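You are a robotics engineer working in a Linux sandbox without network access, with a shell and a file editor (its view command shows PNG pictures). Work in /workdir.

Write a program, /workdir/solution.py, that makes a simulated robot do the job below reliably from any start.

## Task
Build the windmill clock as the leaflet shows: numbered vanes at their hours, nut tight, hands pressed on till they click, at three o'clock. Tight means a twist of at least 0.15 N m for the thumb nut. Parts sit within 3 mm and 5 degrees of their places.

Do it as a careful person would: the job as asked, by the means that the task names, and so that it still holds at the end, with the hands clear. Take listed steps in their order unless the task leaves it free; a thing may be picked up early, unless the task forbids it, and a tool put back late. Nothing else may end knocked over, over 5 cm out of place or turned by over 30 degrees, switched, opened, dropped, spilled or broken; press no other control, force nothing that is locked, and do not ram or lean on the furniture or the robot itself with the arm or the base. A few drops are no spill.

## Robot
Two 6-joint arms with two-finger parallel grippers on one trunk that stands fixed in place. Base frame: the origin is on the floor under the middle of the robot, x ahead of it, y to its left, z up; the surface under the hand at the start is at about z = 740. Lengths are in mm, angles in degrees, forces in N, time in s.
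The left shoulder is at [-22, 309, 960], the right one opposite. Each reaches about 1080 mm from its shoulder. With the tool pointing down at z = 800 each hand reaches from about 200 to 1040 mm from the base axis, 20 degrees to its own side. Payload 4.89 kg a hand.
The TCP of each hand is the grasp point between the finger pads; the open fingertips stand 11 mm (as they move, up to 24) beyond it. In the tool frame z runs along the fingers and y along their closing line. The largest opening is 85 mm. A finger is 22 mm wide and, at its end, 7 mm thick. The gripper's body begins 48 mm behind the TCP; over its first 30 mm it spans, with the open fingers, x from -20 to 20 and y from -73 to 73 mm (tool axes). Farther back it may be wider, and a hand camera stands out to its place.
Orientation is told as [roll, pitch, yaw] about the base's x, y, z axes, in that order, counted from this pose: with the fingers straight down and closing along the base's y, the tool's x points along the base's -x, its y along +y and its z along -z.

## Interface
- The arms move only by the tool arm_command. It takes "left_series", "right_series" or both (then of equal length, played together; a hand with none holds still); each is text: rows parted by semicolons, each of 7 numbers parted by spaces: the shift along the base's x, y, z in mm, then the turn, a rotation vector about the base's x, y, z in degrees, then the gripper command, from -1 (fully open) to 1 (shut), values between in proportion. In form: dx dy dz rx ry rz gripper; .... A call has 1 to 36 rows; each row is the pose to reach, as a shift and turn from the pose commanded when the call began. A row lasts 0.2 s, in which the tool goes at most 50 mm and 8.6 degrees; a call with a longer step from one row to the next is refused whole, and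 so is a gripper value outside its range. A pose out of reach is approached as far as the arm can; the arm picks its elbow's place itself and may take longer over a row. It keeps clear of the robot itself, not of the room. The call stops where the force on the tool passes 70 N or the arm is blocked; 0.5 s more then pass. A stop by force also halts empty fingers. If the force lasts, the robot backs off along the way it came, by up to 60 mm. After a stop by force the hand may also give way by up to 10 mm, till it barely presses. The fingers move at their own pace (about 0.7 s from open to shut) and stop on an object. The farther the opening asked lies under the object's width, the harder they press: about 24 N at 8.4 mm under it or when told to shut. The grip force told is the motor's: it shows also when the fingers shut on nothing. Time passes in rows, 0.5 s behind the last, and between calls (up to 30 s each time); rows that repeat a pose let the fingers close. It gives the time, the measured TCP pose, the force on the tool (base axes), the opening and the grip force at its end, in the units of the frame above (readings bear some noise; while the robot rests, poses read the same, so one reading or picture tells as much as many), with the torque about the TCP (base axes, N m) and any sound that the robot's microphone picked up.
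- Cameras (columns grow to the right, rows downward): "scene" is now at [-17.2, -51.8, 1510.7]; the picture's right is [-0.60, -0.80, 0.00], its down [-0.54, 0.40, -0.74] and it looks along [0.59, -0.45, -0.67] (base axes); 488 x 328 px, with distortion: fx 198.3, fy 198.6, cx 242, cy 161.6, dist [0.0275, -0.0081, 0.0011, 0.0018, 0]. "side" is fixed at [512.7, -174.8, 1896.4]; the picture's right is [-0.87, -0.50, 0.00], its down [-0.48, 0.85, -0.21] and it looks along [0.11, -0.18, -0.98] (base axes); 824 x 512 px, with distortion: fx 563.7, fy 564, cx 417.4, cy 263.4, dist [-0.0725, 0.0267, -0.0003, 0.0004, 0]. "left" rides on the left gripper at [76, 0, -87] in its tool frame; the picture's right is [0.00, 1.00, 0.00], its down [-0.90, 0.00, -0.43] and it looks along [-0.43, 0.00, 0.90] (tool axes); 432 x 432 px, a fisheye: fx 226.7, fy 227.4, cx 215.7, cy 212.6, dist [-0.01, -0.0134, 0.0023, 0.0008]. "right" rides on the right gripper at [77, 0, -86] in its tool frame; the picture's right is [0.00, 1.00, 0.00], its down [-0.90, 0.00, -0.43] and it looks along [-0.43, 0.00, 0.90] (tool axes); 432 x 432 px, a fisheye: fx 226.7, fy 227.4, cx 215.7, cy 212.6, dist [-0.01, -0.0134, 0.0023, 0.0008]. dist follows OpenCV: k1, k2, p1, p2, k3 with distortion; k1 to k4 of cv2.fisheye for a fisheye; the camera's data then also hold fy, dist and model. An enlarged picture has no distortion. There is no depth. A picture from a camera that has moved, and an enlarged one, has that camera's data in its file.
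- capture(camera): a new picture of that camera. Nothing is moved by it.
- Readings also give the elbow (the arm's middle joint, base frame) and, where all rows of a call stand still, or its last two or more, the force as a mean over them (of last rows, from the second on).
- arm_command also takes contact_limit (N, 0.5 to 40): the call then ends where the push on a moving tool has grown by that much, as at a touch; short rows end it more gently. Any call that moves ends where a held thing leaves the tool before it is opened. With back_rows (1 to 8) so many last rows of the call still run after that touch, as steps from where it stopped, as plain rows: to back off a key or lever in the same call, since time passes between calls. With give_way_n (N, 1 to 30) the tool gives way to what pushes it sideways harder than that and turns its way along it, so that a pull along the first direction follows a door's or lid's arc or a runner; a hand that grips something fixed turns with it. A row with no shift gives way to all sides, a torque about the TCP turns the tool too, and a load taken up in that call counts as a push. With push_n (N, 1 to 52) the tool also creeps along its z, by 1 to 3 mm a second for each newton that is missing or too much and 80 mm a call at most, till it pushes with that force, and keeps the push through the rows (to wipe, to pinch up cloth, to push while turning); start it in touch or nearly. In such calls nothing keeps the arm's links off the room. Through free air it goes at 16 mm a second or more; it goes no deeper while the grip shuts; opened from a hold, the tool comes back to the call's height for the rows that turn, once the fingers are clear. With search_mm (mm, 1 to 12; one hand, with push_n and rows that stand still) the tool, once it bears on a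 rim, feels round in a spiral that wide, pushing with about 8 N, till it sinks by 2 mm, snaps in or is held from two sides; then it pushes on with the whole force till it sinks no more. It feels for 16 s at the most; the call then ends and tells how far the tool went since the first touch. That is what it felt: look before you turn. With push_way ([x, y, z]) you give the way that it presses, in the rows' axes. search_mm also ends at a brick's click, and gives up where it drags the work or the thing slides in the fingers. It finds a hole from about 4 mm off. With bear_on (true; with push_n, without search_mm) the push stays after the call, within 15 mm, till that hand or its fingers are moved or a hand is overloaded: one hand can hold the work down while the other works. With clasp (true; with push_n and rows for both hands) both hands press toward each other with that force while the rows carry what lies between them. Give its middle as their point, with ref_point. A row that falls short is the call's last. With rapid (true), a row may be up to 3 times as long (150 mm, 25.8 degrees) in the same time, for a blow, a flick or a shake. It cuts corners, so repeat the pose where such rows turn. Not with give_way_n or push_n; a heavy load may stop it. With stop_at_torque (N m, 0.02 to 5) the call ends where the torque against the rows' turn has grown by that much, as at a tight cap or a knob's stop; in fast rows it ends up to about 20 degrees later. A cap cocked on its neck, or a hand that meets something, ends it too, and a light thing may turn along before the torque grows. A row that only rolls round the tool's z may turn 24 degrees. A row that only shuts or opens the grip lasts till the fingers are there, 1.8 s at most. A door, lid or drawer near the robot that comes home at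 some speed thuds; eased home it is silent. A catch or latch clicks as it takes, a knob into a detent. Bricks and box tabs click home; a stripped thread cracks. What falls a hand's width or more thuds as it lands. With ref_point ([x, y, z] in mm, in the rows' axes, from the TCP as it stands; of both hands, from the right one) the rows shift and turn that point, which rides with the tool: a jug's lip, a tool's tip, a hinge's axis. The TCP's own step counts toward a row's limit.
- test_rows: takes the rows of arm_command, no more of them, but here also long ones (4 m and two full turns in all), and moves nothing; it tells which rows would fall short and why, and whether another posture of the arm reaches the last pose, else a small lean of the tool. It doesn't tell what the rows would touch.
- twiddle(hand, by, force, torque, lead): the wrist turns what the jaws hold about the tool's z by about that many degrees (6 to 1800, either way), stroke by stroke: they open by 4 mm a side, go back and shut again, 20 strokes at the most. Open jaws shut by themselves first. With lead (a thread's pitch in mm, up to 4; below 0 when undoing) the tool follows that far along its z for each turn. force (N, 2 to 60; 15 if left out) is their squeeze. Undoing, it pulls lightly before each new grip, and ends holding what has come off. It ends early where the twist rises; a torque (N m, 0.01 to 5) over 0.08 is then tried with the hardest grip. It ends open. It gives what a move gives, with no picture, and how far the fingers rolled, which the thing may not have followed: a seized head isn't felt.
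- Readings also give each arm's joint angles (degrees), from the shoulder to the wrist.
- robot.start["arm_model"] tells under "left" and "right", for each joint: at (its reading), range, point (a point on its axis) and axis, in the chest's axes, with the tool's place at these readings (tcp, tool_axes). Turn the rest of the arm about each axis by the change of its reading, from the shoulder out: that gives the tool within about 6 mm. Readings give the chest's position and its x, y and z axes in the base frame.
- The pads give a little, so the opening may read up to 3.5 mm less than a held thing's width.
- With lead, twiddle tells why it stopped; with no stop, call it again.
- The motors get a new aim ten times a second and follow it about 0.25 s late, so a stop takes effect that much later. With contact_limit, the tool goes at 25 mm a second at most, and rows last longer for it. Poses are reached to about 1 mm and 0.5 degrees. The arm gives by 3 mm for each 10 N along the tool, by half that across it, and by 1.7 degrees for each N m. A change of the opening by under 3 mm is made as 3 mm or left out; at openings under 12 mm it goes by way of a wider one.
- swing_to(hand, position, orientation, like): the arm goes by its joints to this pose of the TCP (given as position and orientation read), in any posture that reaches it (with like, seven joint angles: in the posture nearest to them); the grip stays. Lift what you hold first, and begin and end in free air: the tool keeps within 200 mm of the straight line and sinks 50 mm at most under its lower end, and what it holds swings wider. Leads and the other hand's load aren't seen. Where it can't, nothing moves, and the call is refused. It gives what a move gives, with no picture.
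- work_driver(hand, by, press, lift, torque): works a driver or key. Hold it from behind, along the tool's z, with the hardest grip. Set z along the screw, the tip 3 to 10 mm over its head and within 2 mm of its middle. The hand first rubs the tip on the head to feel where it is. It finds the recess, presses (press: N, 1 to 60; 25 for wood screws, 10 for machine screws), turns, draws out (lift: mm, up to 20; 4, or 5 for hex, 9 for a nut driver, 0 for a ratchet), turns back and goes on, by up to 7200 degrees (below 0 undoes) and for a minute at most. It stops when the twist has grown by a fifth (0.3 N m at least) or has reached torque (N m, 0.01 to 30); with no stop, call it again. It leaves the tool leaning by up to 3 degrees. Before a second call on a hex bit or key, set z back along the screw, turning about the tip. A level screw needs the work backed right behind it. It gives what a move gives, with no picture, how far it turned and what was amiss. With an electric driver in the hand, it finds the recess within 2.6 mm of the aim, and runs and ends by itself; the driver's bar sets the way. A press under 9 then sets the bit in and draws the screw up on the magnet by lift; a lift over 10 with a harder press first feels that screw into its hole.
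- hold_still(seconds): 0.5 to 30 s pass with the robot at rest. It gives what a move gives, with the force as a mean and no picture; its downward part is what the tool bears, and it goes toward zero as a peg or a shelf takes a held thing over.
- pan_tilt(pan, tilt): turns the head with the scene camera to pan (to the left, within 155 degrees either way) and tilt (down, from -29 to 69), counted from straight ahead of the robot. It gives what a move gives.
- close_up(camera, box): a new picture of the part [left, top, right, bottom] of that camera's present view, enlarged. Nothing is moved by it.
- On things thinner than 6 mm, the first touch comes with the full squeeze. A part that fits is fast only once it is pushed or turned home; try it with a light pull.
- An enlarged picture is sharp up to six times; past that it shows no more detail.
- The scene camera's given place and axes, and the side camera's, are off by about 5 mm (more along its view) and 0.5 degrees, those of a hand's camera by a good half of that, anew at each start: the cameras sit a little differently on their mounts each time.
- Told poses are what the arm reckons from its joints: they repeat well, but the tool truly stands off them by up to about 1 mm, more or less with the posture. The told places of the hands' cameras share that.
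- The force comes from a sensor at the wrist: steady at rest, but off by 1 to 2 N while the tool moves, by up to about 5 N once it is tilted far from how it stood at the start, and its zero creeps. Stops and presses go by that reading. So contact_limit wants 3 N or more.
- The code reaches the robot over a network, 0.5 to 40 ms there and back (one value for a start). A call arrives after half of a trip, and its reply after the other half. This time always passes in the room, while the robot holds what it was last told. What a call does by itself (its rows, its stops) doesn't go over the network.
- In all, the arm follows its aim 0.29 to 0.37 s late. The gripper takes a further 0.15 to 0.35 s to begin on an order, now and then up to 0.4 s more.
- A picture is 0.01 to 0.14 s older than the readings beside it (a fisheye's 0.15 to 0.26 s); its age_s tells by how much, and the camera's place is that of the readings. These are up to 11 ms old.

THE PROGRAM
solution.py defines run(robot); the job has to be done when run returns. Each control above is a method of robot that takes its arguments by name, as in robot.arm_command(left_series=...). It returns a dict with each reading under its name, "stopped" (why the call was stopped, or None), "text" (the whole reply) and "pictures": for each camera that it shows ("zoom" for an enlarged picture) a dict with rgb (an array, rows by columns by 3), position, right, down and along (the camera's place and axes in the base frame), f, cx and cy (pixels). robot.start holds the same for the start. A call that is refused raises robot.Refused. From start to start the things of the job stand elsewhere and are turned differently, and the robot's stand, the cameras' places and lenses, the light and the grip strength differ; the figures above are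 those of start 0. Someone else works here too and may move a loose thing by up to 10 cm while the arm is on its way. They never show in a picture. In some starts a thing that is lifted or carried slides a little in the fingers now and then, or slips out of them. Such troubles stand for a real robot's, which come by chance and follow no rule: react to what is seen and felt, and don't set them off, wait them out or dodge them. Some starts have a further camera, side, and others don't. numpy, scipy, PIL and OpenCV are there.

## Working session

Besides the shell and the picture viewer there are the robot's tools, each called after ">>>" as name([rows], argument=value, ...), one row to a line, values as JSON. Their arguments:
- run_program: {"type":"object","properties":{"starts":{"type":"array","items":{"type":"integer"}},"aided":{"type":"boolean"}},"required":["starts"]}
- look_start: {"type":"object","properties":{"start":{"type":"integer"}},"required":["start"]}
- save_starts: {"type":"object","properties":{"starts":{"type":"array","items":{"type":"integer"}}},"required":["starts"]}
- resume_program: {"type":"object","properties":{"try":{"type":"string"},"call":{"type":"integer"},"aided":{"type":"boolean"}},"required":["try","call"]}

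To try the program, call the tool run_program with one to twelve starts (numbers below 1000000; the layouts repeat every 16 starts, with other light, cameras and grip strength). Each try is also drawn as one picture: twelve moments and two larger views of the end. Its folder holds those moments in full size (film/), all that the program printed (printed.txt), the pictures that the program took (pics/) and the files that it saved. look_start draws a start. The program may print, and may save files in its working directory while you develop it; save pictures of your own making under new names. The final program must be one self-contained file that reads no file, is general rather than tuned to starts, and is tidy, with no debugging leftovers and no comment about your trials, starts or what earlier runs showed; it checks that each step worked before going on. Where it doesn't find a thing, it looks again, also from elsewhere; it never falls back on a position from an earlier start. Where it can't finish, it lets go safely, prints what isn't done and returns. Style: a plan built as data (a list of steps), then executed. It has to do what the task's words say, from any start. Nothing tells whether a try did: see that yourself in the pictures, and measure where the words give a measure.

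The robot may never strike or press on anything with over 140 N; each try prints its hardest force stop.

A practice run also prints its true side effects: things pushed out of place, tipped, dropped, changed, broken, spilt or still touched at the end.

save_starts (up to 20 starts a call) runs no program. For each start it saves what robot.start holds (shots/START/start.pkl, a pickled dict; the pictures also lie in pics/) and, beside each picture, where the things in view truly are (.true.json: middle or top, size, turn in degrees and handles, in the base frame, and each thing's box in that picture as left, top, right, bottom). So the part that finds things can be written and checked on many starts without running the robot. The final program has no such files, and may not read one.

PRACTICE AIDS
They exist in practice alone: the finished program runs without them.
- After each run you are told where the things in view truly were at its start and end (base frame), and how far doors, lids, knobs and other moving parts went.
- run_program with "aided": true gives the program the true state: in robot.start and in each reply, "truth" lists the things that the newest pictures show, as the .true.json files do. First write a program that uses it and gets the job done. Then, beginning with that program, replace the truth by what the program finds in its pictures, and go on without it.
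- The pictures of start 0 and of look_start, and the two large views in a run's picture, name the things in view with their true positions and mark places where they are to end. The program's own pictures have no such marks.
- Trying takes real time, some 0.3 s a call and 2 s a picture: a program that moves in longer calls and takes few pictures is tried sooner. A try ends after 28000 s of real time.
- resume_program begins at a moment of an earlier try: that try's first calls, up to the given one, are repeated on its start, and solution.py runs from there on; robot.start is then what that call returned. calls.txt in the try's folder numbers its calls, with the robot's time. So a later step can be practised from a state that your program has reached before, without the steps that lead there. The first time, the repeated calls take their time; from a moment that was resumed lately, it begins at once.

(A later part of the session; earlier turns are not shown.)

```bash
cd /workdir && ls && cat mk.sh && wc -l src/* && cat src/a_head.py src/b_shapes.py
```

```text
__pycache__
dev.py
exp
lab.py
meas.py
meas2.py
mk.sh
mont.py
pics
runs
shots
show.py
solution.py
src
start0
tmp
#!/bin/bash
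# mk.sh            -> final solution ; mk.sh dev 'python lines' [file] -> with harness
cd /workdir
cat src/[a-g]_*.py > solution.py
if [ "$1" = dev ]; then cat exp/dev.py >> solution.py; [ -n "$3" ] && cat "$3" >> solution.py; echo "$2" >> solution.py; fi
python3 -m py_compile solution.py && wc -l solution.py
   97 src/a_head.py
  256 src/b_shapes.py
  218 src/c_vision.py
  146 src/d_arm.py
  300 src/e_scene.py
  167 src/f_planner.py
  363 src/g_job.py
 1547 total
"""Builds the windmill clock: vanes, hub cover, thumb nut, hour hand and minute hand.

Parts are found by fitting their edges in the hand cameras' pictures. Each is picked up, measured
again in the fingers, set on its place under a force limit and checked before the next step begins.
Lengths are in mm and angles in degrees; a pose is a 4 x 4 matrix in the robot's base frame.
"""
import functools
import itertools
from collections import Counter, namedtuple

import cv2
import numpy as np
from scipy.spatial import ConvexHull, KDTree
from scipy.spatial.transform import Rotation

# What to do, in the leaflet's order: a method of Job, the kind of part and the hour at which it points.
Step = namedtuple("Step", "action kind hour", defaults=(None, None))
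PLAN = [
    Step("look_round"),
    Step("draw_frame_near"),
    Step("set_vane", "III", 3),
    Step("set_vane", "VI", 6),
    Step("set_vane", "IX", 9),
    *(Step("set_vane", "plain", hour) for hour in (1, 2, 4, 5, 7, 8, 10, 11)),
    Step("check_vanes"),
    Step("set_cover", "cover", 12),
    Step("start_nut", "nut", 12),
    Step("tighten_nut", "nut", 12),
    Step("press_hand", "hour hand", 3),
    Step("press_hand", "minute hand", 12),
    Step("check_clock"),
]

TABLE = 740.0          # rough height of the table top
BOARD_THICKNESS = 9.0
FULL_OPENING = 85.0


class Trouble(Exception):
    """A step did not go as planned; it may be tried again."""


# ---------------------------------------------------------------- poses

def rigid(rotation=np.eye(3), place=(0, 0, 0)):
    pose = np.eye(4)
    pose[:3, :3], pose[:3, 3] = rotation, place
    return pose


def turn(x=0.0, y=0.0, z=0.0):
    """The pose that turns by this rotation vector."""
    return rigid(Rotation.from_rotvec([x, y, z], degrees=True).as_matrix())


def shift(x=0.0, y=0.0, z=0.0):
    return rigid(place=(x, y, z))


def level(x, y, z, yaw=0.0):
    return shift(x, y, z) @ turn(z=yaw)


def nudged(pose, change):
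    """The pose shifted by change[:3] and turned about its own origin by change[3:], base axes."""
    return rigid(turn(*change[3:])[:3, :3] @ pose[:3, :3], pose[:3, 3] + change[:3])


def difference(pose, start):
    """The change that nudges start to pose."""
    spin = Rotation.from_matrix(pose[:3, :3] @ start[:3, :3].T).as_rotvec(degrees=True)
    return np.r_[pose[:3, 3] - start[:3, 3], spin]


def apply(pose, points):
    return np.asarray(points, float) @ pose[:3, :3].T + pose[:3, 3]


def lean(pose):
    """How far the pose's z axis is from the vertical, up or down."""
    return np.degrees(np.arccos(np.clip(abs(pose[..., 2, 2]), 0, 1)))


def heading(pose):
    return np.degrees(np.arctan2(pose[1, 0], pose[0, 0]))


def wrapped(angle, period=360.0):
    return (angle + period / 2) % period - period / 2


def unit(vectors):
    return vectors / np.maximum(norm(vectors, axis=-1, keepdims=True), 1e-9)


inv, norm = np.linalg.inv, np.linalg.norm
DOWN = turn(y=180)     # the tool with its fingers straight down, closing along the base's y


# ---------------------------------------------------------------- shapes

class Shape:
    """A thing as points along its edges, round shafts (foot, head, radius) and convex lumps."""

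    def __init__(self, points=(), tangents=(), shafts=(), lumps=()):
        self.points, self.tangents = np.reshape(points, (-1, 3)), np.reshape(tangents, (-1, 3))
        self.shafts, self.lumps = list(shafts), list(lumps)

    def __add__(self, other):
        return Shape(np.vstack([self.points, other.points]),
                     np.vstack([self.tangents, other.tangents]),
                     self.shafts + other.shafts, self.lumps + other.lumps)

    def at(self, pose):
        shafts = [(apply(pose, foot), apply(pose, head), r) for foot, head, r in self.shafts]
        back = inv(pose)
        return Shape(apply(pose, self.points), self.tangents @ pose[:3, :3].T, shafts,
                     [planes @ back for planes in self.lumps])

    def clearance(self, points):
        """About how near the points come to the lumps; below zero if one is inside."""
        return min((points @ planes[:, :3].T + planes[:, 3]).max(1).min(initial=np.inf)
                   for planes in self.lumps)

    def hides(self, points, eye):
        hidden = np.zeros(len(points), bool)
        for planes in self.lumps:
            outside = points @ planes[:, :3].T + planes[:, 3] + 0.15
            rate = (eye - points) @ planes[:, :3].T + 1e-9
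            crossing = -outside / rate
            hidden |= (np.where(rate < 0, crossing, 0).max(1).clip(0)
                       < np.where(rate > 0, crossing, 1).min(1).clip(None, 1))
        return hidden

    def edges(self, eye):
        """The points and tangents of the edges and shaft outlines that face the eye."""
        points, tangents = [self.points], [self.tangents]
        for foot, head, radius in self.shafts:
            axis = unit(head - foot)
            toward = eye - foot - axis * np.dot(eye - foot, axis)
            sine = min(radius / max(norm(toward), 1e-6), 1)
            count = int(norm(head - foot) / 1.5)
            stem = foot + np.outer((np.arange(count) + 0.5) / count, head - foot)
            for side in (-1, 1):
                aside = side * np.sqrt(1 - sine ** 2) * np.cross(axis, unit(toward))
                points.append(stem + radius * (sine * unit(toward) + aside))
                tangents.append(np.tile(axis, (count, 1)))
        points, tangents = np.vstack(points), np.vstack(tangents)
        seen = ~self.hides(points, eye)
        return points[seen], tangents[seen]


def joined(shapes):
    return sum(shapes, Shape())


def circle(radius, corners=96):
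    angles = np.arange(corners) * 2 * np.pi / corners
    return radius * np.c_[np.cos(angles), np.sin(angles)]


def mirrored(half):
    """An outline from its half on one side of the x axis."""
    return np.array(half + [(x, -y) for x, y in half[::-1] if y])


def rectangle(x, y):
    return mirrored([(-x, y), (x, y)])


def rim(outline, z, step=2.5):
    loop = np.c_[np.vstack([outline, outline[:1]]), np.full(len(outline) + 1, z)]
    sides = np.diff(loop, axis=0)
    ends = np.cumsum(norm(sides, axis=1))
    count = max(10, round(ends[-1] / step))
    along = (np.arange(count) + 0.5) * ends[-1] / count
    side = np.searchsorted(ends, along)
    tangents = unit(sides[side])
    return Shape(loop[side + 1] - tangents * (ends[side] - along)[:, None], tangents)


def lump(corners):
    return Shape(lumps=[np.unique(ConvexHull(corners).equations.round(6), axis=0)])


def block(outline, bottom, top):
    return lump([(x, y, z) for x, y in outline for z in (bottom, top)])


def slab(outline, bottom, top, step=2.5):
    return rim(outline, bottom, step) + rim(outline, top, step) + block(outline, bottom, top)


def shaft(radius, bottom, top):
    return (block(circle(radius, 24 if radius > 5 else 8), bottom, top)
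            + Shape(shafts=[(np.array([0, 0, bottom]), np.array([0, 0, top]), radius)]))


def disc(radius, bottom, top, step=2.5):
    return shaft(radius, bottom, top) + rim(circle(radius), bottom, step) + rim(circle(radius), top, step)


def hole(radius, z, x=0.0):
    return rim(circle(radius) + (x, 0), z, 1.5)


def fingertip(width):
    """How far the fingertips stand beyond the TCP at this opening."""
    return np.interp(width, [0, 20, 30, 40, 50, 65, 85], [23.8, 24, 23.3, 22.2, 20.7, 17.5, 11])


@functools.lru_cache(None)
def gripper(width):
    """The fingers, their links and the body in the tool frame, with points on the outer corners."""
    half, tip = width / 2, fingertip(width)
    pad = [(half, tip), (half + 7, tip), (half + 14, tip - 20), (half + 14, tip - 38), (half, tip - 38)]
    links = [(half + 6, tip - 32), (half + 20, tip - 32), (half + 31, -48), (12, -48)]
    shape = block(rectangle(20, 73), -78, -48) + rim(rectangle(20, 73), -48, 10)
    for side in (-1, 1):
        shape += lump([(x, side * y, z) for x in (-11, 11) for y, z in pad])
        shape += lump([(x, side * y, z) for x in (-19, 19) for y, z in links])
        shape += rim(rectangle(11, 3.5) + (0, side * (half + 3.5)), tip, 2)
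    return shape


CAMERA_HOUSING = slab(rectangle(40, 25) + (60, 0), -115, -68, 10)
VANE = (slab(mirrored([(-59.9, 6.9), (54.1, 24), (56.2, 23.8), (58.1, 22.8), (59.4, 21.1), (59.8, 19)]), 0, 8.8)
        + hole(2.85, 8.8, -49) + hole(2.85, 8.8, 18))
COVER = disc(55.7, 0, 5.1, 4) + disc(19.9, 5.1, 15.2) + hole(4.35, 15.2)
NUT = slab(circle(13.5, 12), 0, 10, 1.4) + hole(4.3, 10)
HUB = disc(9, 0, 9.3, 1.5)
HOUR_HAND = HUB + hole(3, 8.6) + rim(mirrored([(0, 2.25), (51.9, 9.3), (74.4, 0)]), 0.6)
MINUTE_HAND = HUB + hole(1.9, 8.6) + rim(mirrored([(0, 2.25), (75.6, 6.2), (108.3, 0)]), 0.6)
SPINDLE_TOP = 75.0
THREAD_LENGTH, THREAD_PITCH = 7.7, 1.25       # the nut's way down the spindle, and for each turn
BOARD_SIZE = np.array([350.0, 900.0])
BOARD = slab(rectangle(*BOARD_SIZE / 2), -BOARD_THICKNESS, 0, 6)


def clock_frame():
    """The wheel with its pins and spindle: origin on the board, x toward twelve o'clock."""
    inner, outer = circle(102.6, 24), circle(117.8, 24)
    shape = disc(53.5, 0, 20, 4) + shaft(4, 20, 55) + disc(2.85, 57, 67.5, 1) + shaft(1.75, 67.5, SPINDLE_TOP)
    shape += joined(rim(circle(radius), z, 5) for radius in (101.6, 117.8) for z in (1, 20))
    shape += joined(block([inner[k], outer[k], outer[k - 1], inner[k - 1]], 1, 20) for k in range(24))
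    shape += joined(slab(mirrored([(50, 6), (104, 6)]), 4, 17.5, 4).at(turn(z=a)) for a in (0, 120, 240))
    pin = shaft(2.4, 20, 24.6) + rim(circle(2.4), 20) + rim(circle(1.15), 28)
    return shape + joined(pin.at(turn(z=a) @ shift(r)) for a in range(0, 360, 30) for r in (43, 110))


FRAME = clock_frame()
NUMERALS = {  # strokes from bottom to top, as places along the line of writing
    "III": [(-6.5, -6.5), (0, 0), (6.5, 6.5)],
    "VI": [(-3.7, -9), (-3.7, 1.6), (8.3, 8.3)],
    "IX": [(-8.3, -8.3), (-1.6, 9), (9, -1.6)],
}


Grasp = namedtuple("Grasp", "cost tool width opening")
STYLES = ([(0, 1.5, 16, 0), (0, 1.5, 9, 6), (0, 3, 9, 12), (0, 4.5, 9, 24)]     # roll, gap, room, cost
          + [(roll, 4, 12, 25 + abs(roll)) for roll in (-18, -12, -6, 6, 12, 18)])


@functools.lru_cache(None)
def tilted_tool(roll, pitch):
    return turn(x=roll) @ turn(y=pitch) @ DOWN


def grasps(foot, width, height, cost=0.0, touch=0.0, pitches=range(-30, 55, 6)):
    """Tool poses in a part's frame that grip two sides which rise from the foot, and meet them at x = touch.

    The tool may pitch about the closing line and roll across it. The higher fingertip stays by a gap
    over the foot, and the fingers come down with some room to spare.
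    """
    found = []
    for pitch, (roll, gap, room, extra) in itertools.product(pitches, STYLES):
        sine = np.sin(np.radians(pitch))
        middle = gap + 11 * abs(sine)
        if middle - touch * sine < height - 2.5:
            tips = foot @ shift(z=middle - width / 2 * np.sin(np.radians(abs(roll)))) @ tilted_tool(roll, pitch)
            found.append(Grasp(cost + extra + 0.3 * abs(pitch), tips @ shift(z=-fingertip(width)),
                               round(width), round(width) + room))
    return found


def vane_grasps(x):
    """A vane tapers: it is held by the pads' corners at its wide end, or by their edges if these are steep."""
    cost = 0.25 * abs(x - 15)
    return (grasps(level(x, 0, 0), 35.3 + 0.3 * x, 8.8, cost, 11)
            + grasps(level(x, 0, 0, 180), 35.3 + 0.3 * x, 8.8, cost, -11)
            + grasps(level(x, 0, 0, 180), 32.3 + 0.3 * x, 8.8, cost + 8, 11, range(36, 55, 6)))


def hub_grasps(yaw):
    """A hand is held by its hub; a finger may stand over its blade."""
    blade = 1.5 * bool(yaw % 180)
    return [grasp for x in (0, -4, 4, -7, 7)
            for grasp in grasps(turn(z=yaw) @ shift(x, 0, blade), 18, 9.3 - blade, 5 * blade + 2 * abs(x), -x)]


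def nut_grasps(yaw):
    return [grasp for x in (0, -5, 5) for grasp in grasps(turn(z=yaw + 15) @ shift(x), 26, 10, 2 * abs(x), -x)]


class Model:
    """A kind of part.

    face is the height of its plainest outline and symmetry the turn after which it looks the same.
    seat is where it sits on the wheel when it points at twelve, hover the height at which it is lined up
    with the seat, and most_lean how far the tool may lean there.
    """

    def __init__(self, shape, face, symmetry, seat, hover, most_lean, grasps):
        self.shape, self.face, self.symmetry = shape, face, symmetry
        self.seat, self.rise, self.most_lean = seat, hover - seat[2, 3], most_lean
        self.grasps = list(itertools.chain(*grasps))
        self.costs, self.tools = np.array([g.cost for g in self.grasps]), np.array([g.tool for g in self.grasps])


YAWS = range(0, 360, 30)
VANE_MODEL = Model(VANE, 8.8, 360, shift(92, 0, 20), 38, 50, map(vane_grasps, range(-39, 43, 9)))
MODELS = {
    **{name: VANE_MODEL for name in (*NUMERALS, "plain")},
    "cover": Model(COVER, 5.1, 30, shift(z=29.8), 82, 19, (grasps(level(0, 0, 5.1, yaw), 40, 10) for yaw in YAWS)),
    "nut": Model(NUT, 10, 30, shift(z=45), 82, 13, map(nut_grasps, YAWS)),
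    "hour hand": Model(HOUR_HAND, 0.6, 360, shift(z=57.4), 82, 13, map(hub_grasps, YAWS)),
    "minute hand": Model(MINUTE_HAND, 0.6, 360, shift(z=68), 82, 13, map(hub_grasps, YAWS)),
}


class Part:
    """A part and its pose; score tells how well it was seen."""

    def __init__(self, kind, pose, score=1.0):
        self.kind, self.pose, self.score, self.model = kind, pose, score, MODELS[kind]

    @property
    def points(self):
        return apply(self.pose, self.model.shape.points)

    @property
    def middle(self):
        points = self.model.shape.points
        return apply(self.pose, (points.min(0) + points.max(0)) / 2)

    def is_at(self, other):
        """Whether the two can only be the same thing."""
        turned = abs(wrapped(heading(self.pose) - heading(other.pose), self.model.symmetry))
        return self.model is other.model and norm((self.middle - other.middle)[:2]) < (30 if turned < 20 else 12)


def seat(kind, hour):
    return turn(z=-30 * hour) @ MODELS[kind].seat
```

```bash
cd /workdir && cat src/c_vision.py src/d_arm.py
```

```text
# ---------------------------------------------------------------- pictures

Match = namedtuple("Match", "score pose")
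# How far a fitted pose may stray from its guess: shifts along x, y, z and turns about them.
FIXED = np.full(6, 0.01)
FLAT = np.array([30, 30, 0.01, 0.01, 0.01, 30])
LEVEL = np.array([30, 30, 10, 0.01, 0.01, 30])
FREE = np.array([30, 30, 4, 12, 12, 30])
MOUNT = np.array([3, 3, 7, 0.4, 0.4, 0.4])


def best_of(matches):
    return max(matches, key=lambda match: match.score, default=Match(0.0, np.eye(4)))


class Camera:
    """Takes enlarged pictures; mount is how the camera truly sits, relative to its told place."""

    def __init__(self, robot, name):
        self.robot, self.name, self.mount = robot, name, np.eye(4)
        self.native = robot.start["pictures"][name]
        self.size = np.array(self.native["rgb"].shape[1::-1])

    def picture(self, place=None, points=None, hand=Shape()):
        """A picture of the whole view, or of these points as the camera sees them from its place."""
        low, high = np.zeros(2), self.size
        if points is not None:
            local = apply(inv(place), points)
            slope = norm(local[:, :2], axis=1) / np.maximum(local[:, 2], 1)
            spread = np.arctan(slope).clip(0, 0.95) if self.native["model"] == "fisheye" else slope
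            pixels = (unit(local[:, :2]) * spread[:, None] * self.native["f"]
                      + (self.native["cx"], self.native["cy"])).clip(0, self.size)
            half = np.maximum(np.ptp(pixels, axis=0) / 2 + 6, 40)
            middle = ((pixels.min(0) + pixels.max(0)) / 2)
            low, high = (middle - half).clip(0), np.minimum(middle + half, self.size)
        reply = self.robot.close_up(camera=self.name, box=[int(v) for v in (*low, *high)])
        return Picture(reply["pictures"]["zoom"], self, hand)


def told_place(data):
    return rigid(np.transpose([data["right"], data["down"], data["along"]]), data["position"])


class Picture:
    """A picture without distortion; hand is the shape of the gripper that stands in its way."""

    def __init__(self, data, camera, hand):
        self.colours = cv2.GaussianBlur(data["rgb"].astype(np.float32), (0, 0), 0.8)
        self.told, self.camera, self.hand = told_place(data), camera, hand
        self.focal, self.middle = data["f"], np.array([data["cx"], data["cy"]])

    @property
    def place(self):
        return self.told @ self.camera.mount

    def project(self, points):
        local = apply(inv(self.place), points)
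        return local[..., :2] / np.maximum(local[..., 2:], 1) * self.focal + self.middle

    def shows(self, points):
        pixels = self.project(points)
        shown = ((pixels > 2) & (pixels < np.subtract(self.colours.shape[1::-1], 3))).all(-1)
        shown[shown] = ~self.hand.hides(points[shown], self.place[:3, 3])
        return shown

    def sample(self, pixels):
        return cv2.remap(self.colours, pixels.astype(np.float32), None, cv2.INTER_LINEAR,
                         borderMode=cv2.BORDER_REPLICATE)

    def edges_across(self, pixels, normals, reach):
        """Edges on a line across each pixel: their offsets and strengths from 0 to 1."""
        offsets = np.arange(-np.ceil(reach) - 2, np.ceil(reach) + 3)
        line = pixels[:, None] + offsets[:, None] * normals[:, None]
        aside = 1.5 * normals[:, None, ::-1] * (1, -1)
        before, on, after = (self.sample(line + k * aside) for k in (-1, 0, 1))
        profile = (before + on + after) / 3
        slope = norm(profile[:, 2:] - profile[:, :-2], axis=-1) / 2
        low, peak, high = slope[:, :-2], slope[:, 1:-1], slope[:, 2:]
        drift = norm(after - before, axis=-1)[:, 2:-2] / 3
        faint = 1.8 + 0.012 * profile[:, 2:-2].mean(-1)
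        strength = (peak ** 2 - 2 * drift ** 2).clip(0) / (peak ** 2 + faint ** 2)
        fine = 0.5 * (low - high) / np.minimum(low - 2 * peak + high, -1e-6)
        return offsets[2:-2] + fine.clip(-1, 1), strength * (peak >= low) * (peak > high)


class Trace:
    """The edges that one picture shows near those of a shape, within reach (mm) of them."""

    def __init__(self, picture, shape, pose, reach, others):
        eye = picture.place[:3, 3]
        points, tangents = shape.edges(apply(inv(pose), eye))
        placed = apply(pose, points)
        seen = picture.shows(placed)
        seen[seen] = ~others.hides(placed[seen], eye)
        self.picture, self.points, self.share = picture, points[seen], seen.mean()
        if seen.any():
            self.pixels = picture.project(placed[seen])
            along = picture.project(apply(pose, self.points + tangents[seen])) - self.pixels
            scale = picture.focal / np.median(norm(placed[seen] - eye, axis=1))
            self.normals = unit(along)[:, ::-1] * (1, -1)
            self.weights = (norm(along, axis=1) / scale).clip(0, 1)
            self.reach = max(reach * scale, 3)
            self.offsets, self.strengths = picture.edges_across(self.pixels, self.normals, self.reach)

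    def gaps(self, pose, spread):
        """How far the edges found lie from the shape's, and how likely each is the right one."""
        moved = ((self.picture.project(apply(pose, self.points)) - self.pixels) * self.normals).sum(1)
        gaps = self.offsets - moved[:, None]
        return gaps, self.strengths * np.exp(-0.5 * (gaps / spread) ** 2)

    def equations(self, pose, spread):
        """Weighted rows for a change of the pose and of the camera's mount, and their right side."""
        gaps, likely = self.gaps(pose, spread)
        total = likely.sum(1) + 1e-9
        place, placed = self.picture.place, apply(pose, self.points)
        local = apply(inv(place), placed)
        slope = np.c_[self.normals, -(self.normals * local[:, :2]).sum(1) / local[:, 2]]
        slope *= self.picture.focal / local[:, 2:]
        pull = slope @ place[:3, :3].T
        rows = np.c_[pull, np.radians(np.cross(placed - pose[:3, 3], pull)),
                     -slope, -np.radians(np.cross(local, slope))]
        weight = np.sqrt(self.weights * total / (total + 0.3)) / (0.5 + spread)
        return rows * weight[:, None], (likely * gaps).sum(1) / total * weight


def fit(shape, guess, pictures, slack, reach, others=Shape(), calibrate=False):
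    """Moves the shape from the guess until its edges lie on those in the pictures.

    The score is the share of its edges found there. With calibrate, the camera's mount is fitted too.
    """
    pose, camera = guess, pictures[0].camera
    firmness = 1 / np.r_[slack[:5], FIXED[5] if shape is COVER else slack[5], MOUNT]     # the cover is round
    free = 12 if calibrate else 6
    for near, rounds in ((reach, 8), (reach / 4, 4), (0, 3)):
        traces = [Trace(picture, shape, pose, near, others) for picture in pictures]
        traces = [trace for trace in traces if len(trace.points) >= 8]
        if sum(max(trace.share, len(trace.points) / 400) for trace in traces) < 0.2:
            return Match(0.0, guess)
        for progress in np.linspace(1, 0, rounds):
            rows, sides = zip(*(t.equations(pose, (t.reach / 2.5) ** progress) for t in traces))
            drift = np.r_[difference(pose, guess), difference(camera.mount, np.eye(4))]
            rows = np.vstack([*rows, np.diag(firmness)])[:, :free]
            change = np.linalg.solve(rows.T @ rows, rows.T @ np.r_[(*sides, -drift * firmness)])
            pose = nudged(pose, change[:6])
            if calibrate:
                camera.mount = camera.mount @ nudged(np.eye(4), change[6:])
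    found = np.concatenate([trace.gaps(pose, 1.0)[1].max(1) for trace in traces])
    return Match(np.average(found, weights=np.concatenate([t.weights for t in traces])), pose)


def flatten(pictures, plane, half, pixel):
    """What the pictures show of a plane around its origin; rows go along its x, columns along y."""
    x, y = np.meshgrid(*(np.arange(-h, h + pixel / 2, pixel) for h in half), indexing="ij")
    points = apply(plane, np.stack([x, y, 0 * x], -1))
    image, known = np.zeros((*x.shape, 3), np.float32), np.zeros(x.shape, bool)
    for picture in pictures:
        new = ~known
        new[new] = picture.shows(points[new])
        image[new], known = picture.sample(picture.project(points))[new], known | new
    return image, known


def sightings(shape, face, pictures, plane, half, pixel, turns=range(0, 360, 5), count=6):
    """Likely poses of a shape that lies on the plane, by the outline that it has at the height face."""
    image, known = flatten(pictures, plane @ shift(z=face), half, pixel)
    tone = np.log(cv2.GaussianBlur(image, (0, 0), 0.7) + 25)
    dx, dy = (cv2.Sobel(tone, cv2.CV_32F, *order) / 8 for order in ((0, 1), (1, 0)))
    xx, xy, yy = (cv2.GaussianBlur((a * b).sum(-1), (0, 0), 0.8) for a, b in ((dx, dx), (dx, dy), (dy, dy)))
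    known = cv2.erode(known.astype(np.float32), np.ones((7, 7)))
    points, tangents = shape.edges(np.array([0, 0, 1e4]))
    chosen = np.flatnonzero((abs(points[:, 2] - face) < 1) & (abs(tangents[:, 2]) < 0.5))
    chosen = chosen[::1 + len(chosen) // 70]
    middle = points[chosen].mean(0) * (1, 1, 0)
    margin = int(norm(points[chosen] - middle, axis=1).max() / pixel) + 2
    fields = []
    for angle in np.radians(np.arange(0, 180, 15)):
        c, s = np.cos(angle), np.sin(angle)
        across = s * s * xx - 2 * s * c * xy + c * c * yy
        field = (4 * across - 3 * (xx + yy)).clip(0) / (across + 0.025 ** 2) * known
        field = cv2.dilate(field.astype(np.float32), np.ones((3, 3)))
        fields.append(np.pad(cv2.GaussianBlur(field, (0, 0), 0.8), margin))
    scores = np.zeros((len(turns), *known.shape), np.float32)
    for score, yaw in zip(scores, turns):
        steps = np.rint(apply(turn(z=yaw), points[chosen] - middle) / pixel).astype(int) + margin
        ways = np.degrees(np.arctan2(tangents[chosen, 1], tangents[chosen, 0])) + yaw
        for (row, column, _), way in zip(steps, np.rint(ways / 15).astype(int) % 12):
            score += fields[way][row:row + len(known), column:column + known.shape[1]]
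    best, found = scores.max(0) / len(chosen), []
    while len(found) < count and best.max() > 0.3:
        row, column = np.unravel_index(best.argmax(), best.shape)
        yaw = turns[scores[:, row, column].argmax()]
        pose = plane @ level(row * pixel - half[0], column * pixel - half[1], 0, yaw) @ shift(*-middle)
        found.append(Match(best.max(), pose))
        cv2.circle(best, (int(column), int(row)), int(20 / pixel), 0, -1)
    return found


def numeral(pictures, pose):
    """Reads a vane's numeral; one without is "plain"."""
    image, known = flatten(pictures, pose @ shift(42, 0, 9), (15, 16), 0.5)
    grey = image.mean(-1)[:, ::-1]
    paper = cv2.morphologyEx(grey, cv2.MORPH_CLOSE, np.ones((1, 17)))
    ink = (1 - (grey + 5) / (paper + 5)).astype(np.float32)
    if known.mean() < 0.9:
        return None
    if np.percentile(ink, 90) < 0.15:
        return "plain"
    likeness = {}
    for name, strokes in NUMERALS.items():
        pattern = np.zeros((51, 55), np.float32)
        for bottom, top in strokes:
            cv2.line(pattern, (round(27 + 2 * bottom), 3), (round(27 + 2 * top), 47), 1, 5)
        pattern = cv2.GaussianBlur(pattern, (0, 0), 1.2)
        likeness[name] = cv2.matchTemplate(ink, pattern, cv2.TM_CCOEFF_NORMED).max()
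    best = max(likeness, key=likeness.get)
    return best if likeness[best] > 0.55 else None


# ---------------------------------------------------------------- arms

Posture = namedtuple("Posture", "spare roll bearing forearm")


class Arm:
    """One arm: its reach, its straight moves, its gripper and its camera."""

    WRIST_LIMIT = 166.0    # the last joint is kept this near the middle of its range
    SPARE_REACH = 9.0
    LOWEST_WRIST = TABLE + 120

    def __init__(self, link, side):
        self.link, self.side = link, side
        model = link.robot.start["arm_model"][side]
        joints = np.array(model["point"]) + link.reading["chest position"]
        across = np.array(model["axis"][1])
        flat = joints - np.outer(joints @ across, across)
        self.base = joints[0]
        self.offset = np.dot(joints[6] - joints[0], across)
        self.length = norm(flat[3] - flat[1]) + norm(flat[4] - flat[3])
        self.knuckle = norm((flat[6] - flat[5])[:2])
        self.hand_length = model["point"][5][2] - model["tcp"][2]
        self.aim = self.pose
        self.opening = FULL_OPENING
        self.camera = Camera(link.robot, side)
        self.lens = inv(self.pose) @ told_place(self.camera.native)
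        self.calibrated = False

    def read(self, name):
        return self.link.reading[f"{self.side}_{name}"]

    @property
    def pose(self):
        spin = Rotation.from_euler("xyz", self.read("orientation"), degrees=True).as_matrix()
        return rigid(spin, self.read("position")) @ DOWN

    @property
    def width(self):
        return self.read("width")

    def posture(self, poses):
        """For tool poses: the reach to spare, the hand's roll, the arm's bearing and the forearm's end."""
        along, camera_side = poses[..., :3, 2], poses[..., :3, 0]
        wrist = poses[..., :3, 3] - self.hand_length * along - self.base
        radius = np.maximum(norm(wrist[..., :2], axis=-1), abs(self.offset) + 1)
        bearing = np.arctan2(wrist[..., 1], wrist[..., 0]) - np.arcsin(self.offset / radius)
        across = np.stack([-np.sin(bearing), np.cos(bearing), 0 * bearing], -1)
        outward = unit(np.cross(along, across))
        knuckle = wrist - self.knuckle * outward - self.offset * across
        stretch = norm(knuckle, axis=-1)
        roll = np.arctan2((np.cross(outward, camera_side) * along).sum(-1),
                          -(outward * camera_side).sum(-1))
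        height = np.minimum(wrist[..., 2], knuckle[..., 2]) + self.base[2]
        spare = np.min([self.length - stretch, stretch - 180, height - self.LOWEST_WRIST], axis=0)
        return Posture(spare, np.degrees(roll), np.degrees(bearing), knuckle + self.base)

    def reaches(self, poses, spare=SPARE_REACH, wrist=WRIST_LIMIT):
        posture = self.posture(poses)
        return (posture.spare >= spare) & (abs(posture.roll) <= wrist)

    def line(self, start, end, step=45.0):
        """Poses from start to end, a row apart; the wrist turns the way that its range allows."""
        def split(pose):
            axis = np.cross([0, 0, -1], pose[:3, 2])
            tilt, posture = unit(axis) * lean(pose), self.posture(pose)
            return tilt, heading(turn(*-tilt) @ pose @ DOWN), posture.roll + posture.bearing

        (tilt0, yaw0, round0), (tilt1, yaw1, round1) = split(start), split(end)
        spin = round1 - round0 + wrapped(yaw1 - yaw0 - (round1 - round0))
        travel = end[:3, 3] - start[:3, 3]
        count = 1 + int(max(norm(travel) / step, np.hypot(spin, norm(tilt1 - tilt0)) / 7.8))
        return [shift(*(start[:3, 3] + s * travel)) @ turn(*(tilt0 + s * (tilt1 - tilt0)))
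                @ turn(z=yaw0 + s * spin) @ DOWN for s in np.arange(1, count + 1) / count]

    def follow(self, poses, **options):
        """Goes through the poses, one a row. Returns why it stopped early, or None."""
        poses = list(poses) + [poses[-1]]
        command = 1 - 2 * np.clip(self.opening / FULL_OPENING, 0, 1)
        while poses:
            rows = [difference(pose, self.aim) for pose in poses[:36]]
            rows = list(itertools.takewhile(lambda row: norm(row[3:]) < 150, rows))
            text = "; ".join(" ".join(f"{v:.3f}" for v in (*row, command)) for row in rows)
            stopped = self.link.call("arm_command", **{f"{self.side}_series": text}, **options)
            done, poses = poses[:len(rows)], poses[len(rows):]
            if stopped:
                way = [nudged(start, s * difference(end, start))
                       for start, end in zip([self.aim] + done, done) for s in np.linspace(0, 1, 17)]
                nearest = min(way, key=lambda pose: norm(difference(pose, self.pose)))
                self.aim = nearest if "row's line" in stopped else self.pose
                return stopped
            off = difference(self.pose, done[-1])
            fell_short = norm(off[:3]) > 6 + 0.7 * norm(self.read("wrist_force")) or norm(off[3:]) > 3
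            self.aim = self.pose if fell_short else done[-1]
        return None

    def move(self, *targets, step=45.0, **options):
        poses = [self.aim]
        for target in targets:
            if abs(difference(target, poses[-1])).max() > 0.05:
                poses += self.line(poses[-1], target, step)
        return self.follow(poses[1:] or poses, **options)

    def within_reach(self, pose):
        """The pose, drawn toward the arm's base as far as needed."""
        short = max(self.SPARE_REACH / 2 - self.posture(pose).spare, 0)
        return shift(*unit((self.base - pose[:3, 3]) * (1, 1, 0)) * 1.2 * short) @ pose

    def travel(self, pose, height):
        """Up to this height at least, across and down to the pose."""
        height = max(height, min(self.aim[2, 3], pose[2, 3]))
        above = [self.within_reach(shift(z=max(height - p[2, 3], 0)) @ p) for p in (self.aim, pose)]
        if self.move(*above, pose):
            raise Trouble(f"the {self.side} arm met something on its way")

    def set_opening(self, opening):
        self.opening = opening
        command = 1 - 2 * np.clip(opening / FULL_OPENING, 0, 1)
        self.link.call("arm_command", **{f"{self.side}_series": f"0 0 0 0 0 0 {command:.3f}"})

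    def picture(self, points=None):
        if self.link.last != "hold_still":
            self.link.call("hold_still", seconds=0.5)
        return self.camera.picture(self.pose @ self.lens, points, gripper(round(self.width)).at(self.pose))


class Link:
    """The robot's controls, with the newest readings and what has been heard."""

    def __init__(self, robot):
        self.robot, self.reading, self.last, self.heard = robot, robot.start, None, ""

    @property
    def clicked(self):
        return "snap" in self.heard or "click" in self.heard

    def call(self, control, **arguments):
        try:
            self.reading = getattr(self.robot, control)(**arguments)
        except self.robot.Refused as refusal:
            raise Trouble(f"{control} was refused: {refusal}") from None
        self.last = control
        self.heard += f" {self.reading.get('heard') or ''}"
        return self.reading["stopped"]
```

```bash
cd /workdir && cat src/e_scene.py
```

```text
# ---------------------------------------------------------------- where things are

def box(centre, *half):
    """The corners of a box around a point, or around a pose's origin."""
    corners = np.array(list(itertools.product(*((-h, h) for h in half))), float)
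    return apply(centre, corners) if np.ndim(centre) == 2 else corners + centre


def around(points, margin):
    return (points[::5, None] + box(np.zeros(3), margin, margin, 0)).reshape(-1, 3)


class Scene:
    """What is known of the board, the wheel and the loose parts, and how it is found out."""

    HAND_CORNERS = np.array([(x, y, z, 1) for x, y in rectangle(25, 73) for z in (-48, -240)]
                            + [(105, y, -90, 1) for y in (-25, 25)]).T
    BEYOND = 150.0             # no part of an arm goes farther beyond the board's ends: a wall may be there
    FOREARM = 53.0             # half of its thickness
    TRAVEL_HEIGHT = 125.0      # of the TCP over the board: the fingers clear the spindle
    FOUND = 0.55               # the least score of a part that counts as seen
    WHEEL_FOUND = 0.4
    STATIONS = [(0, -330, 0), (0, 330, 0), (0, 0, 0),      # x, y and yaw on the board, to survey from
                (40, -440, 90), (40, 440, 90), (0, -150, 90), (0, 150, 90)]

    def __init__(self, link):
        self.link, self.arms = link, [Arm(link, "right"), Arm(link, "left")]
        self.board = self.wheel = self.working = None
        self.mounted = [("plain", 12)]     # kinds and hours; the vane for twelve comes mounted
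        self.loose = []
        self.leads = []                    # places at which a part went missing

    @property
    def clock(self):
        return FRAME + joined(MODELS[kind].shape.at(seat(kind, hour)) for kind, hour in self.mounted)

    def heights(self, points, margin=0.0):
        """How high the points are over the board, widened by the margin, or over the table."""
        local = apply(inv(self.board), points)
        return local[..., 2] + BOARD_THICKNESS * (abs(local[..., :2]) > BOARD_SIZE / 2 + margin).any(-1)

    def strain(self, arm, tools):
        """What tool poses cost: more where the hand sticks out over the board's edges, infinite out of bounds."""
        corners = (inv(self.board) @ tools @ self.HAND_CORNERS)[..., :2, :]
        behind = corners[..., 0, :].max(-1) - BOARD_SIZE[0] / 2
        beside = abs(corners[..., 1, :]).max(-1) - BOARD_SIZE[1] / 2
        forearm = abs(apply(inv(self.board), arm.posture(tools).forearm)[..., 1]) + self.FOREARM - BOARD_SIZE[1] / 2
        allowed = arm.reaches(tools) & (np.maximum(beside, forearm) < self.BEYOND)
        return np.where(allowed, 1.5 * (behind - 15).clip(0) + 0.3 * (beside - 70).clip(0), np.inf)

    def travel(self, arm, pose):
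        """Moves the empty hand to the pose, once the other arm is out of the way."""
        if self.working is not arm:
            self.park(self.arms[arm is self.arms[0]])
            self.working = arm
        arm.travel(pose, self.board[2, 3] + self.TRAVEL_HEIGHT)

    def park(self, arm):
        pose = level(*arm.base[:2] * (1, 0.85) + (380, 0), TABLE + 290) @ DOWN
        if abs(difference(pose, arm.aim)).max() > 5:
            arm.travel(pose, TABLE + 200)

    def viewpoint(self, arm, target, distance, yaws, least_tilt=0):
        """The best pose from which the arm's camera looks down on the target, and its cost."""
        outward = np.cross((0, 0, -1), unit((target - arm.base) * (1, 1, 0)))
        options = list(itertools.product(range(least_tilt, 41, 10), enumerate(yaws)))
        back = shift(*-arm.lens[:3, 3] - distance * unit(np.array([-0.14, 0, 1])))
        poses = np.array([shift(*target) @ turn(*outward * tilt) @ turn(z=yaw) @ DOWN @ back
                          for tilt, (_, yaw) in options])
        costs = [tilt + 2 * rank for tilt, (rank, _) in options] + self.strain(arm, poses)
        return costs.min(), poses[costs.argmin()]

    def view(self, target, distance, yaws=None, arm=None, least_tilt=0):
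        """Brings a hand's camera over the target. Returns that arm."""
        choices = []
        for each in [arm] if arm else self.arms:
            near = heading(each.aim @ DOWN) + np.array([0, 40, -40, 80, -80, 130, -130, 180])
            cost, pose = self.viewpoint(each, target, distance, near if yaws is None else yaws, least_tilt)
            cost += 0.05 * norm(target - each.base) + 15 * (each is not self.working)
            choices.append((cost, pose, each))
        cost, pose, arm = min(choices, key=lambda choice: choice[0])
        if cost == np.inf:
            raise Trouble(f"no camera gets a view of {target.round()}")
        if not arm.calibrated:
            self.calibrate(arm)
        self.travel(arm, pose)
        return arm

    # ------------------------------------------------------------ the wheel

    def spot_wheel(self):
        """Finds the wheel roughly, from wherever the cameras are; else from other places."""
        head, plane = Camera(self.link.robot, "scene"), level(700, -100, TABLE + BOARD_THICKNESS)
        for pan in (None, 0, -45, 45):
            if pan is not None:
                self.link.call("pan_tilt", pan=pan, tilt=45)
                for arm, side in zip(self.arms, (-1, 1)):
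                    arm.travel(level(450, side * (350 - abs(pan) * 3), TABLE + 330) @ DOWN, TABLE + 300)
            whole = head.picture()
            cameras = [lambda points: head.picture(whole.told, points)] + [a.picture for a in self.arms]
            for picture, closer in zip([whole, None, None], cameras):
                for rough in sightings(self.clock, 20, [picture or closer(None)], plane, (450, 800), 4, count=3):
                    match = self.search_wheel([closer(box(rough.pose, 170, 170, 20))], rough.pose, 40)
                    if match.score > self.WHEEL_FOUND:
                        self.wheel = self.board = match.pose
                        return
        raise Trouble("the clock frame is nowhere to be seen")

    def search_wheel(self, pictures, near, reach):
        clock = self.clock
        guesses = sightings(clock, 20, pictures, near, (130 + reach, 130 + reach), 2, count=3)
        score, pose = best_of(fit(clock, shift(z=z) @ guess.pose, pictures, LEVEL, 6)
                              for guess in guesses for z in (-10, 0, 10))
        hours = round(wrapped(heading(near) - heading(pose)) / 30)
        unturned = fit(clock, pose @ turn(z=30 * hours), pictures, LEVEL, 3)
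        if unturned.score > score - 0.06:      # a full wheel looks much the same at every hour
            score, pose = unturned
        return Match(score, level(*pose[:2, 3], near[2, 3], heading(pose)))

    def find_wheel(self, arm=None):
        """Looks for the wheel around the place where it was."""
        for distance, tilt in ((300, 0), (400, 10)):
            viewer = self.view(self.wheel[:3, 3], distance, arm=arm, least_tilt=tilt)
            match = self.search_wheel([viewer.picture(box(self.wheel, 200, 240, 20))], self.wheel, 130)
            if match.score > self.WHEEL_FOUND:
                self.wheel = match.pose
                return
        raise Trouble("the clock frame is not where it was")

    def calibrate(self, arm):
        """Finds how the camera sits on the hand, from several views of the wheel."""
        arm.calibrated = True
        try:
            self.find_wheel(arm)
            pictures = []
            for distance, yaw, tilt in ((260, 0, 0), (190, 100, 0), (210, 0, 30), (190, -100, 0)):
                yaw += arm.posture(arm.aim).bearing
                self.view(apply(self.wheel, (0, 0, 20)), distance, [yaw, yaw + 25, yaw - 25], arm, tilt)
                pictures += [arm.picture(box(self.wheel @ shift(z=20), h, h, 10)) for h in (125, 55)]
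            self.adjust(arm.camera, pictures)
        except Trouble:
            arm.calibrated, arm.camera.mount = False, np.eye(4)
            raise

    def adjust(self, camera, pictures):
        clock, trials = self.clock, []
        for depth in (-12, -6, 0, 6, 12):
            camera.mount = shift(z=depth)
            trials.append((fit(clock, self.wheel, pictures[::2], LEVEL, 7, calibrate=True), camera.mount))
        match, camera.mount = max(trials, key=lambda trial: trial[0].score)
        start = level(*match.pose[:2, 3], self.wheel[2, 3], heading(match.pose))
        wheel = fit(clock, start, pictures, LEVEL * (1, 1, 0.2, 1, 1, 1), 3, calibrate=True).pose
        if min(fit(clock, wheel, [picture], FIXED, 0).score for picture in pictures) < 0.3:
            raise Trouble(f"the {camera.name} camera could not be calibrated")
        self.wheel, self.board = wheel, shift(z=wheel[2, 3] - self.board[2, 3]) @ self.board

    def track_wheel(self, pictures, others=Shape()):
        """Takes the wheel's pose anew from pictures in which it is about where it was."""
        match = fit(self.clock, self.wheel, pictures, FLAT, 5, others)
        if match.score < self.WHEEL_FOUND:
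            raise Trouble("the wheel is not where it was")
        self.wheel = match.pose

    def is_seated(self, kind, hour, pictures, rise=0.0):
        """Whether the pictures show this part on its seat, or by rise above it."""
        model, place = MODELS[kind], shift(z=rise) @ self.wheel @ seat(kind, hour)
        above = joined(MODELS[other].shape.at(self.wheel @ seat(other, at)) for other, at in self.mounted
                       if MODELS[other].seat[2, 3] > model.seat[2, 3])
        guesses = [place @ turn(z=yaw) for yaw in ((0,) if model.symmetry == 360 else (-10, 0, 10))]
        flat, free = (best_of(fit(model.shape, guess, pictures, slack, 3, above) for guess in guesses)
                      for slack in (FLAT, FREE))
        seen = free if free.score > flat.score + 0.06 else flat
        off = abs(difference(seen.pose, place))
        return seen.score > 0.45 and (off < (2, 2, 2, 2.5, 2.5, 3 if model.symmetry == 360 else 99)).all()

    def amiss(self):
        """The mounted parts that none of several views shows on their seats."""
        doubtful = self.mounted[1:]
        for yaw in (0, 120, -120):
            if doubtful:
                yaws = heading(self.wheel) + yaw + np.array([0, 30, -30, 60, -60])
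                arm = self.view(apply(self.wheel, (0, 0, 30)), 250, yaws)
                self.track_wheel([arm.picture(box(self.wheel @ shift(z=25), 150, 150, 0))])
                doubtful = [place for place in doubtful if not self.confirms(arm, *place)]
        return doubtful

    def confirms(self, arm, kind, hour):
        part = Part(kind, self.wheel @ seat(kind, hour))
        pictures = [arm.picture(around(part.points, 10))]
        return self.is_seated(kind, hour, pictures) and (kind not in NUMERALS or numeral(pictures, part.pose) == kind)

    # ------------------------------------------------------------ loose parts

    def on_wheel(self, part, radius=160):
        return norm((part.points - self.wheel[:3, 3])[:, :2], axis=1).min() < radius

    def locate(self, guess, pictures):
        """Fits a part near the guess: lying flat, else leaning on the board's edge, else on other things."""
        shape, eye, pivot = guess.model.shape, pictures[0].place[:3, 3], guess.middle
        pictures = [picture for picture in pictures if picture.shows(guess.points).mean() > 0.1] or pictures
        flat = shift(*pivot) @ turn(z=heading(guess.pose)) @ shift(*-apply(inv(guess.pose), pivot))
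        crowded = self.on_wheel(guess) or any(
            not part.is_at(guess) and KDTree(part.points[:, :2]).query(guess.points[:, :2])[0].min() < 2
            for part in self.loose)

        def raised(pose, height):
            return shift(*(pivot - eye) * height / (pivot - eye)[2]) @ pose

        def resting(pose, height=0):
            for _ in range(2):
                pose = raised(pose, height - self.heights(apply(pose, shape.points)).min())
            return pose

        def tilted(*angles):
            return [shift(*pivot) @ turn(*angle * way) @ shift(*-pivot) @ flat
                    for angle in angles for way in circle(1, 8)]

        def likely(match, stage):
            points = apply(match.pose, shape.points)
            sunk, afloat = -self.heights(points, -2.5).min(), self.heights(points, 2.5).min() * (not crowded)
            return Match(match.score - 0.04 * stage - 0.03 * max(sunk - 2, afloat - 2, 0), match.pose)

        top = self.board[2, 3] - flat[2, 3]
        stages = [(FLAT, [raised(flat, top), raised(flat, top - BOARD_THICKNESS)]),
                  (FREE, [guess.pose] + [resting(pose) for pose in tilted(8, 20, 35)])]
        if crowded:
            stages.append((FREE, [resting(pose, h) for pose in [flat] + tilted(15) for h in (10, 20, 32, 50)]))
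        best = Match(0.0, guess.pose)
        for stage, (slack, starts) in enumerate(stages):
            if best.score < 0.8:
                best = best_of([best] + [likely(fit(shape, start, pictures, slack, 4), stage) for start in starts])
        kind = numeral(pictures, best.pose) if guess.model is VANE_MODEL else guess.kind
        return Part(kind or guess.kind, best.pose, best.score * bool(kind))

    def sighted(self, kind, pictures, plane, half, count):
        model = MODELS[kind]
        return [Part(kind, pose, score) for score, pose in
                sightings(model.shape, model.face, pictures, plane, half, 1.3, range(0, model.symmetry, 5), count)]

    def recognise(self, pictures, plane, half, kinds):
        """The loose parts of these kinds that the pictures show around the plane's origin."""
        vanes = any(MODELS[kind] is VANE_MODEL for kind in kinds)
        guesses = self.sighted("plain", pictures, plane, half, 20) if vanes else []
        for kind in kinds:
            if MODELS[kind] is not VANE_MODEL:
                guesses += self.sighted(kind, pictures, plane, half, 3)
        mounted, found = [Part(kind, self.wheel @ seat(kind, hour)) for kind, hour in self.mounted], []
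        for guess in sorted(guesses, key=lambda part: -part.score):
            sure = [part for part in mounted + found if part.score > 0.75]
            if guess.score > 0.45 and not any(guess.is_at(part) for part in sure):
                found.append(self.locate(guess, pictures))
        found = sorted(found, key=lambda part: -part.score)
        return [part for k, part in enumerate(found) if part.score > self.FOUND
                and not any(part.is_at(other) for other in mounted + found[:k])]

    def survey(self, x, y, yaw):
        """Notes the loose parts around this place on the board."""
        wanted = Counter(kind for kind, _ in {step[1:] for step in PLAN if step.kind} - set(self.mounted))
        plane, half = self.board @ level(x, y, 0, yaw), (220, 270)
        arm = self.view(plane[:3, 3], 500, heading(plane) + np.array([0, 180, 30, -30]))
        tiles = [arm.picture(box(plane @ shift(*corner), 115, 140, 0)) for corner in rectangle(105, 130)]
        edges = fit(BOARD, self.board, tiles, FLAT, 15)
        if edges.score > 0.5 and abs(y) > 250:
            self.board = edges.pose
        self.loose = [part for part in self.loose
                      if (abs(apply(inv(plane), part.middle)[:2]) > np.subtract(half, 50)).any()]
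        found = self.recognise(tiles, plane, half, list(wanted))
        found += [part for part in self.loose if not any(part.is_at(other) for other in found)]
        found.sort(key=lambda part: -part.score)
        self.loose = [part for k, part in enumerate(found)
                      if [other.kind for other in found[:k]].count(part.kind) < wanted[part.kind]]

    def examine(self, part, arm):
        """Looks at a loose part from the hand over it. Returns it as it is now, or None if it is gone."""
        pictures = [arm.picture(around(part.points, 18))]
        seen = self.locate(part, pictures)
        if seen.score < 0.7:
            plane = level(*part.middle[:2], part.pose[2, 3])
            others = [self.locate(guess, pictures) for guess in self.sighted(part.kind, pictures, plane, (80, 80), 3)]
            seen = max([seen] + [other for other in others if norm(other.middle - part.middle) < 30],
                       key=lambda each: each.score)
        self.loose.remove(part)
        if seen.score < self.FOUND:
            self.leads.append(part.middle)
            return None
        self.loose = [other for other in self.loose if not other.is_at(seen)] + [seen]
        return seen

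    def find(self, kind):
        """Follows the leads, then searches the whole board, until a loose part of this kind is known."""
        while self.leads:
            self.survey(*apply(inv(self.board), self.leads.pop())[:2].clip(-350, 350) * (0.3, 1), 0)
        for station in self.STATIONS:
            if any(part.kind == kind for part in self.loose):
                return
            self.survey(*station)
        if not any(part.kind == kind for part in self.loose):
            raise Trouble(f"no {kind} is to be seen")
```

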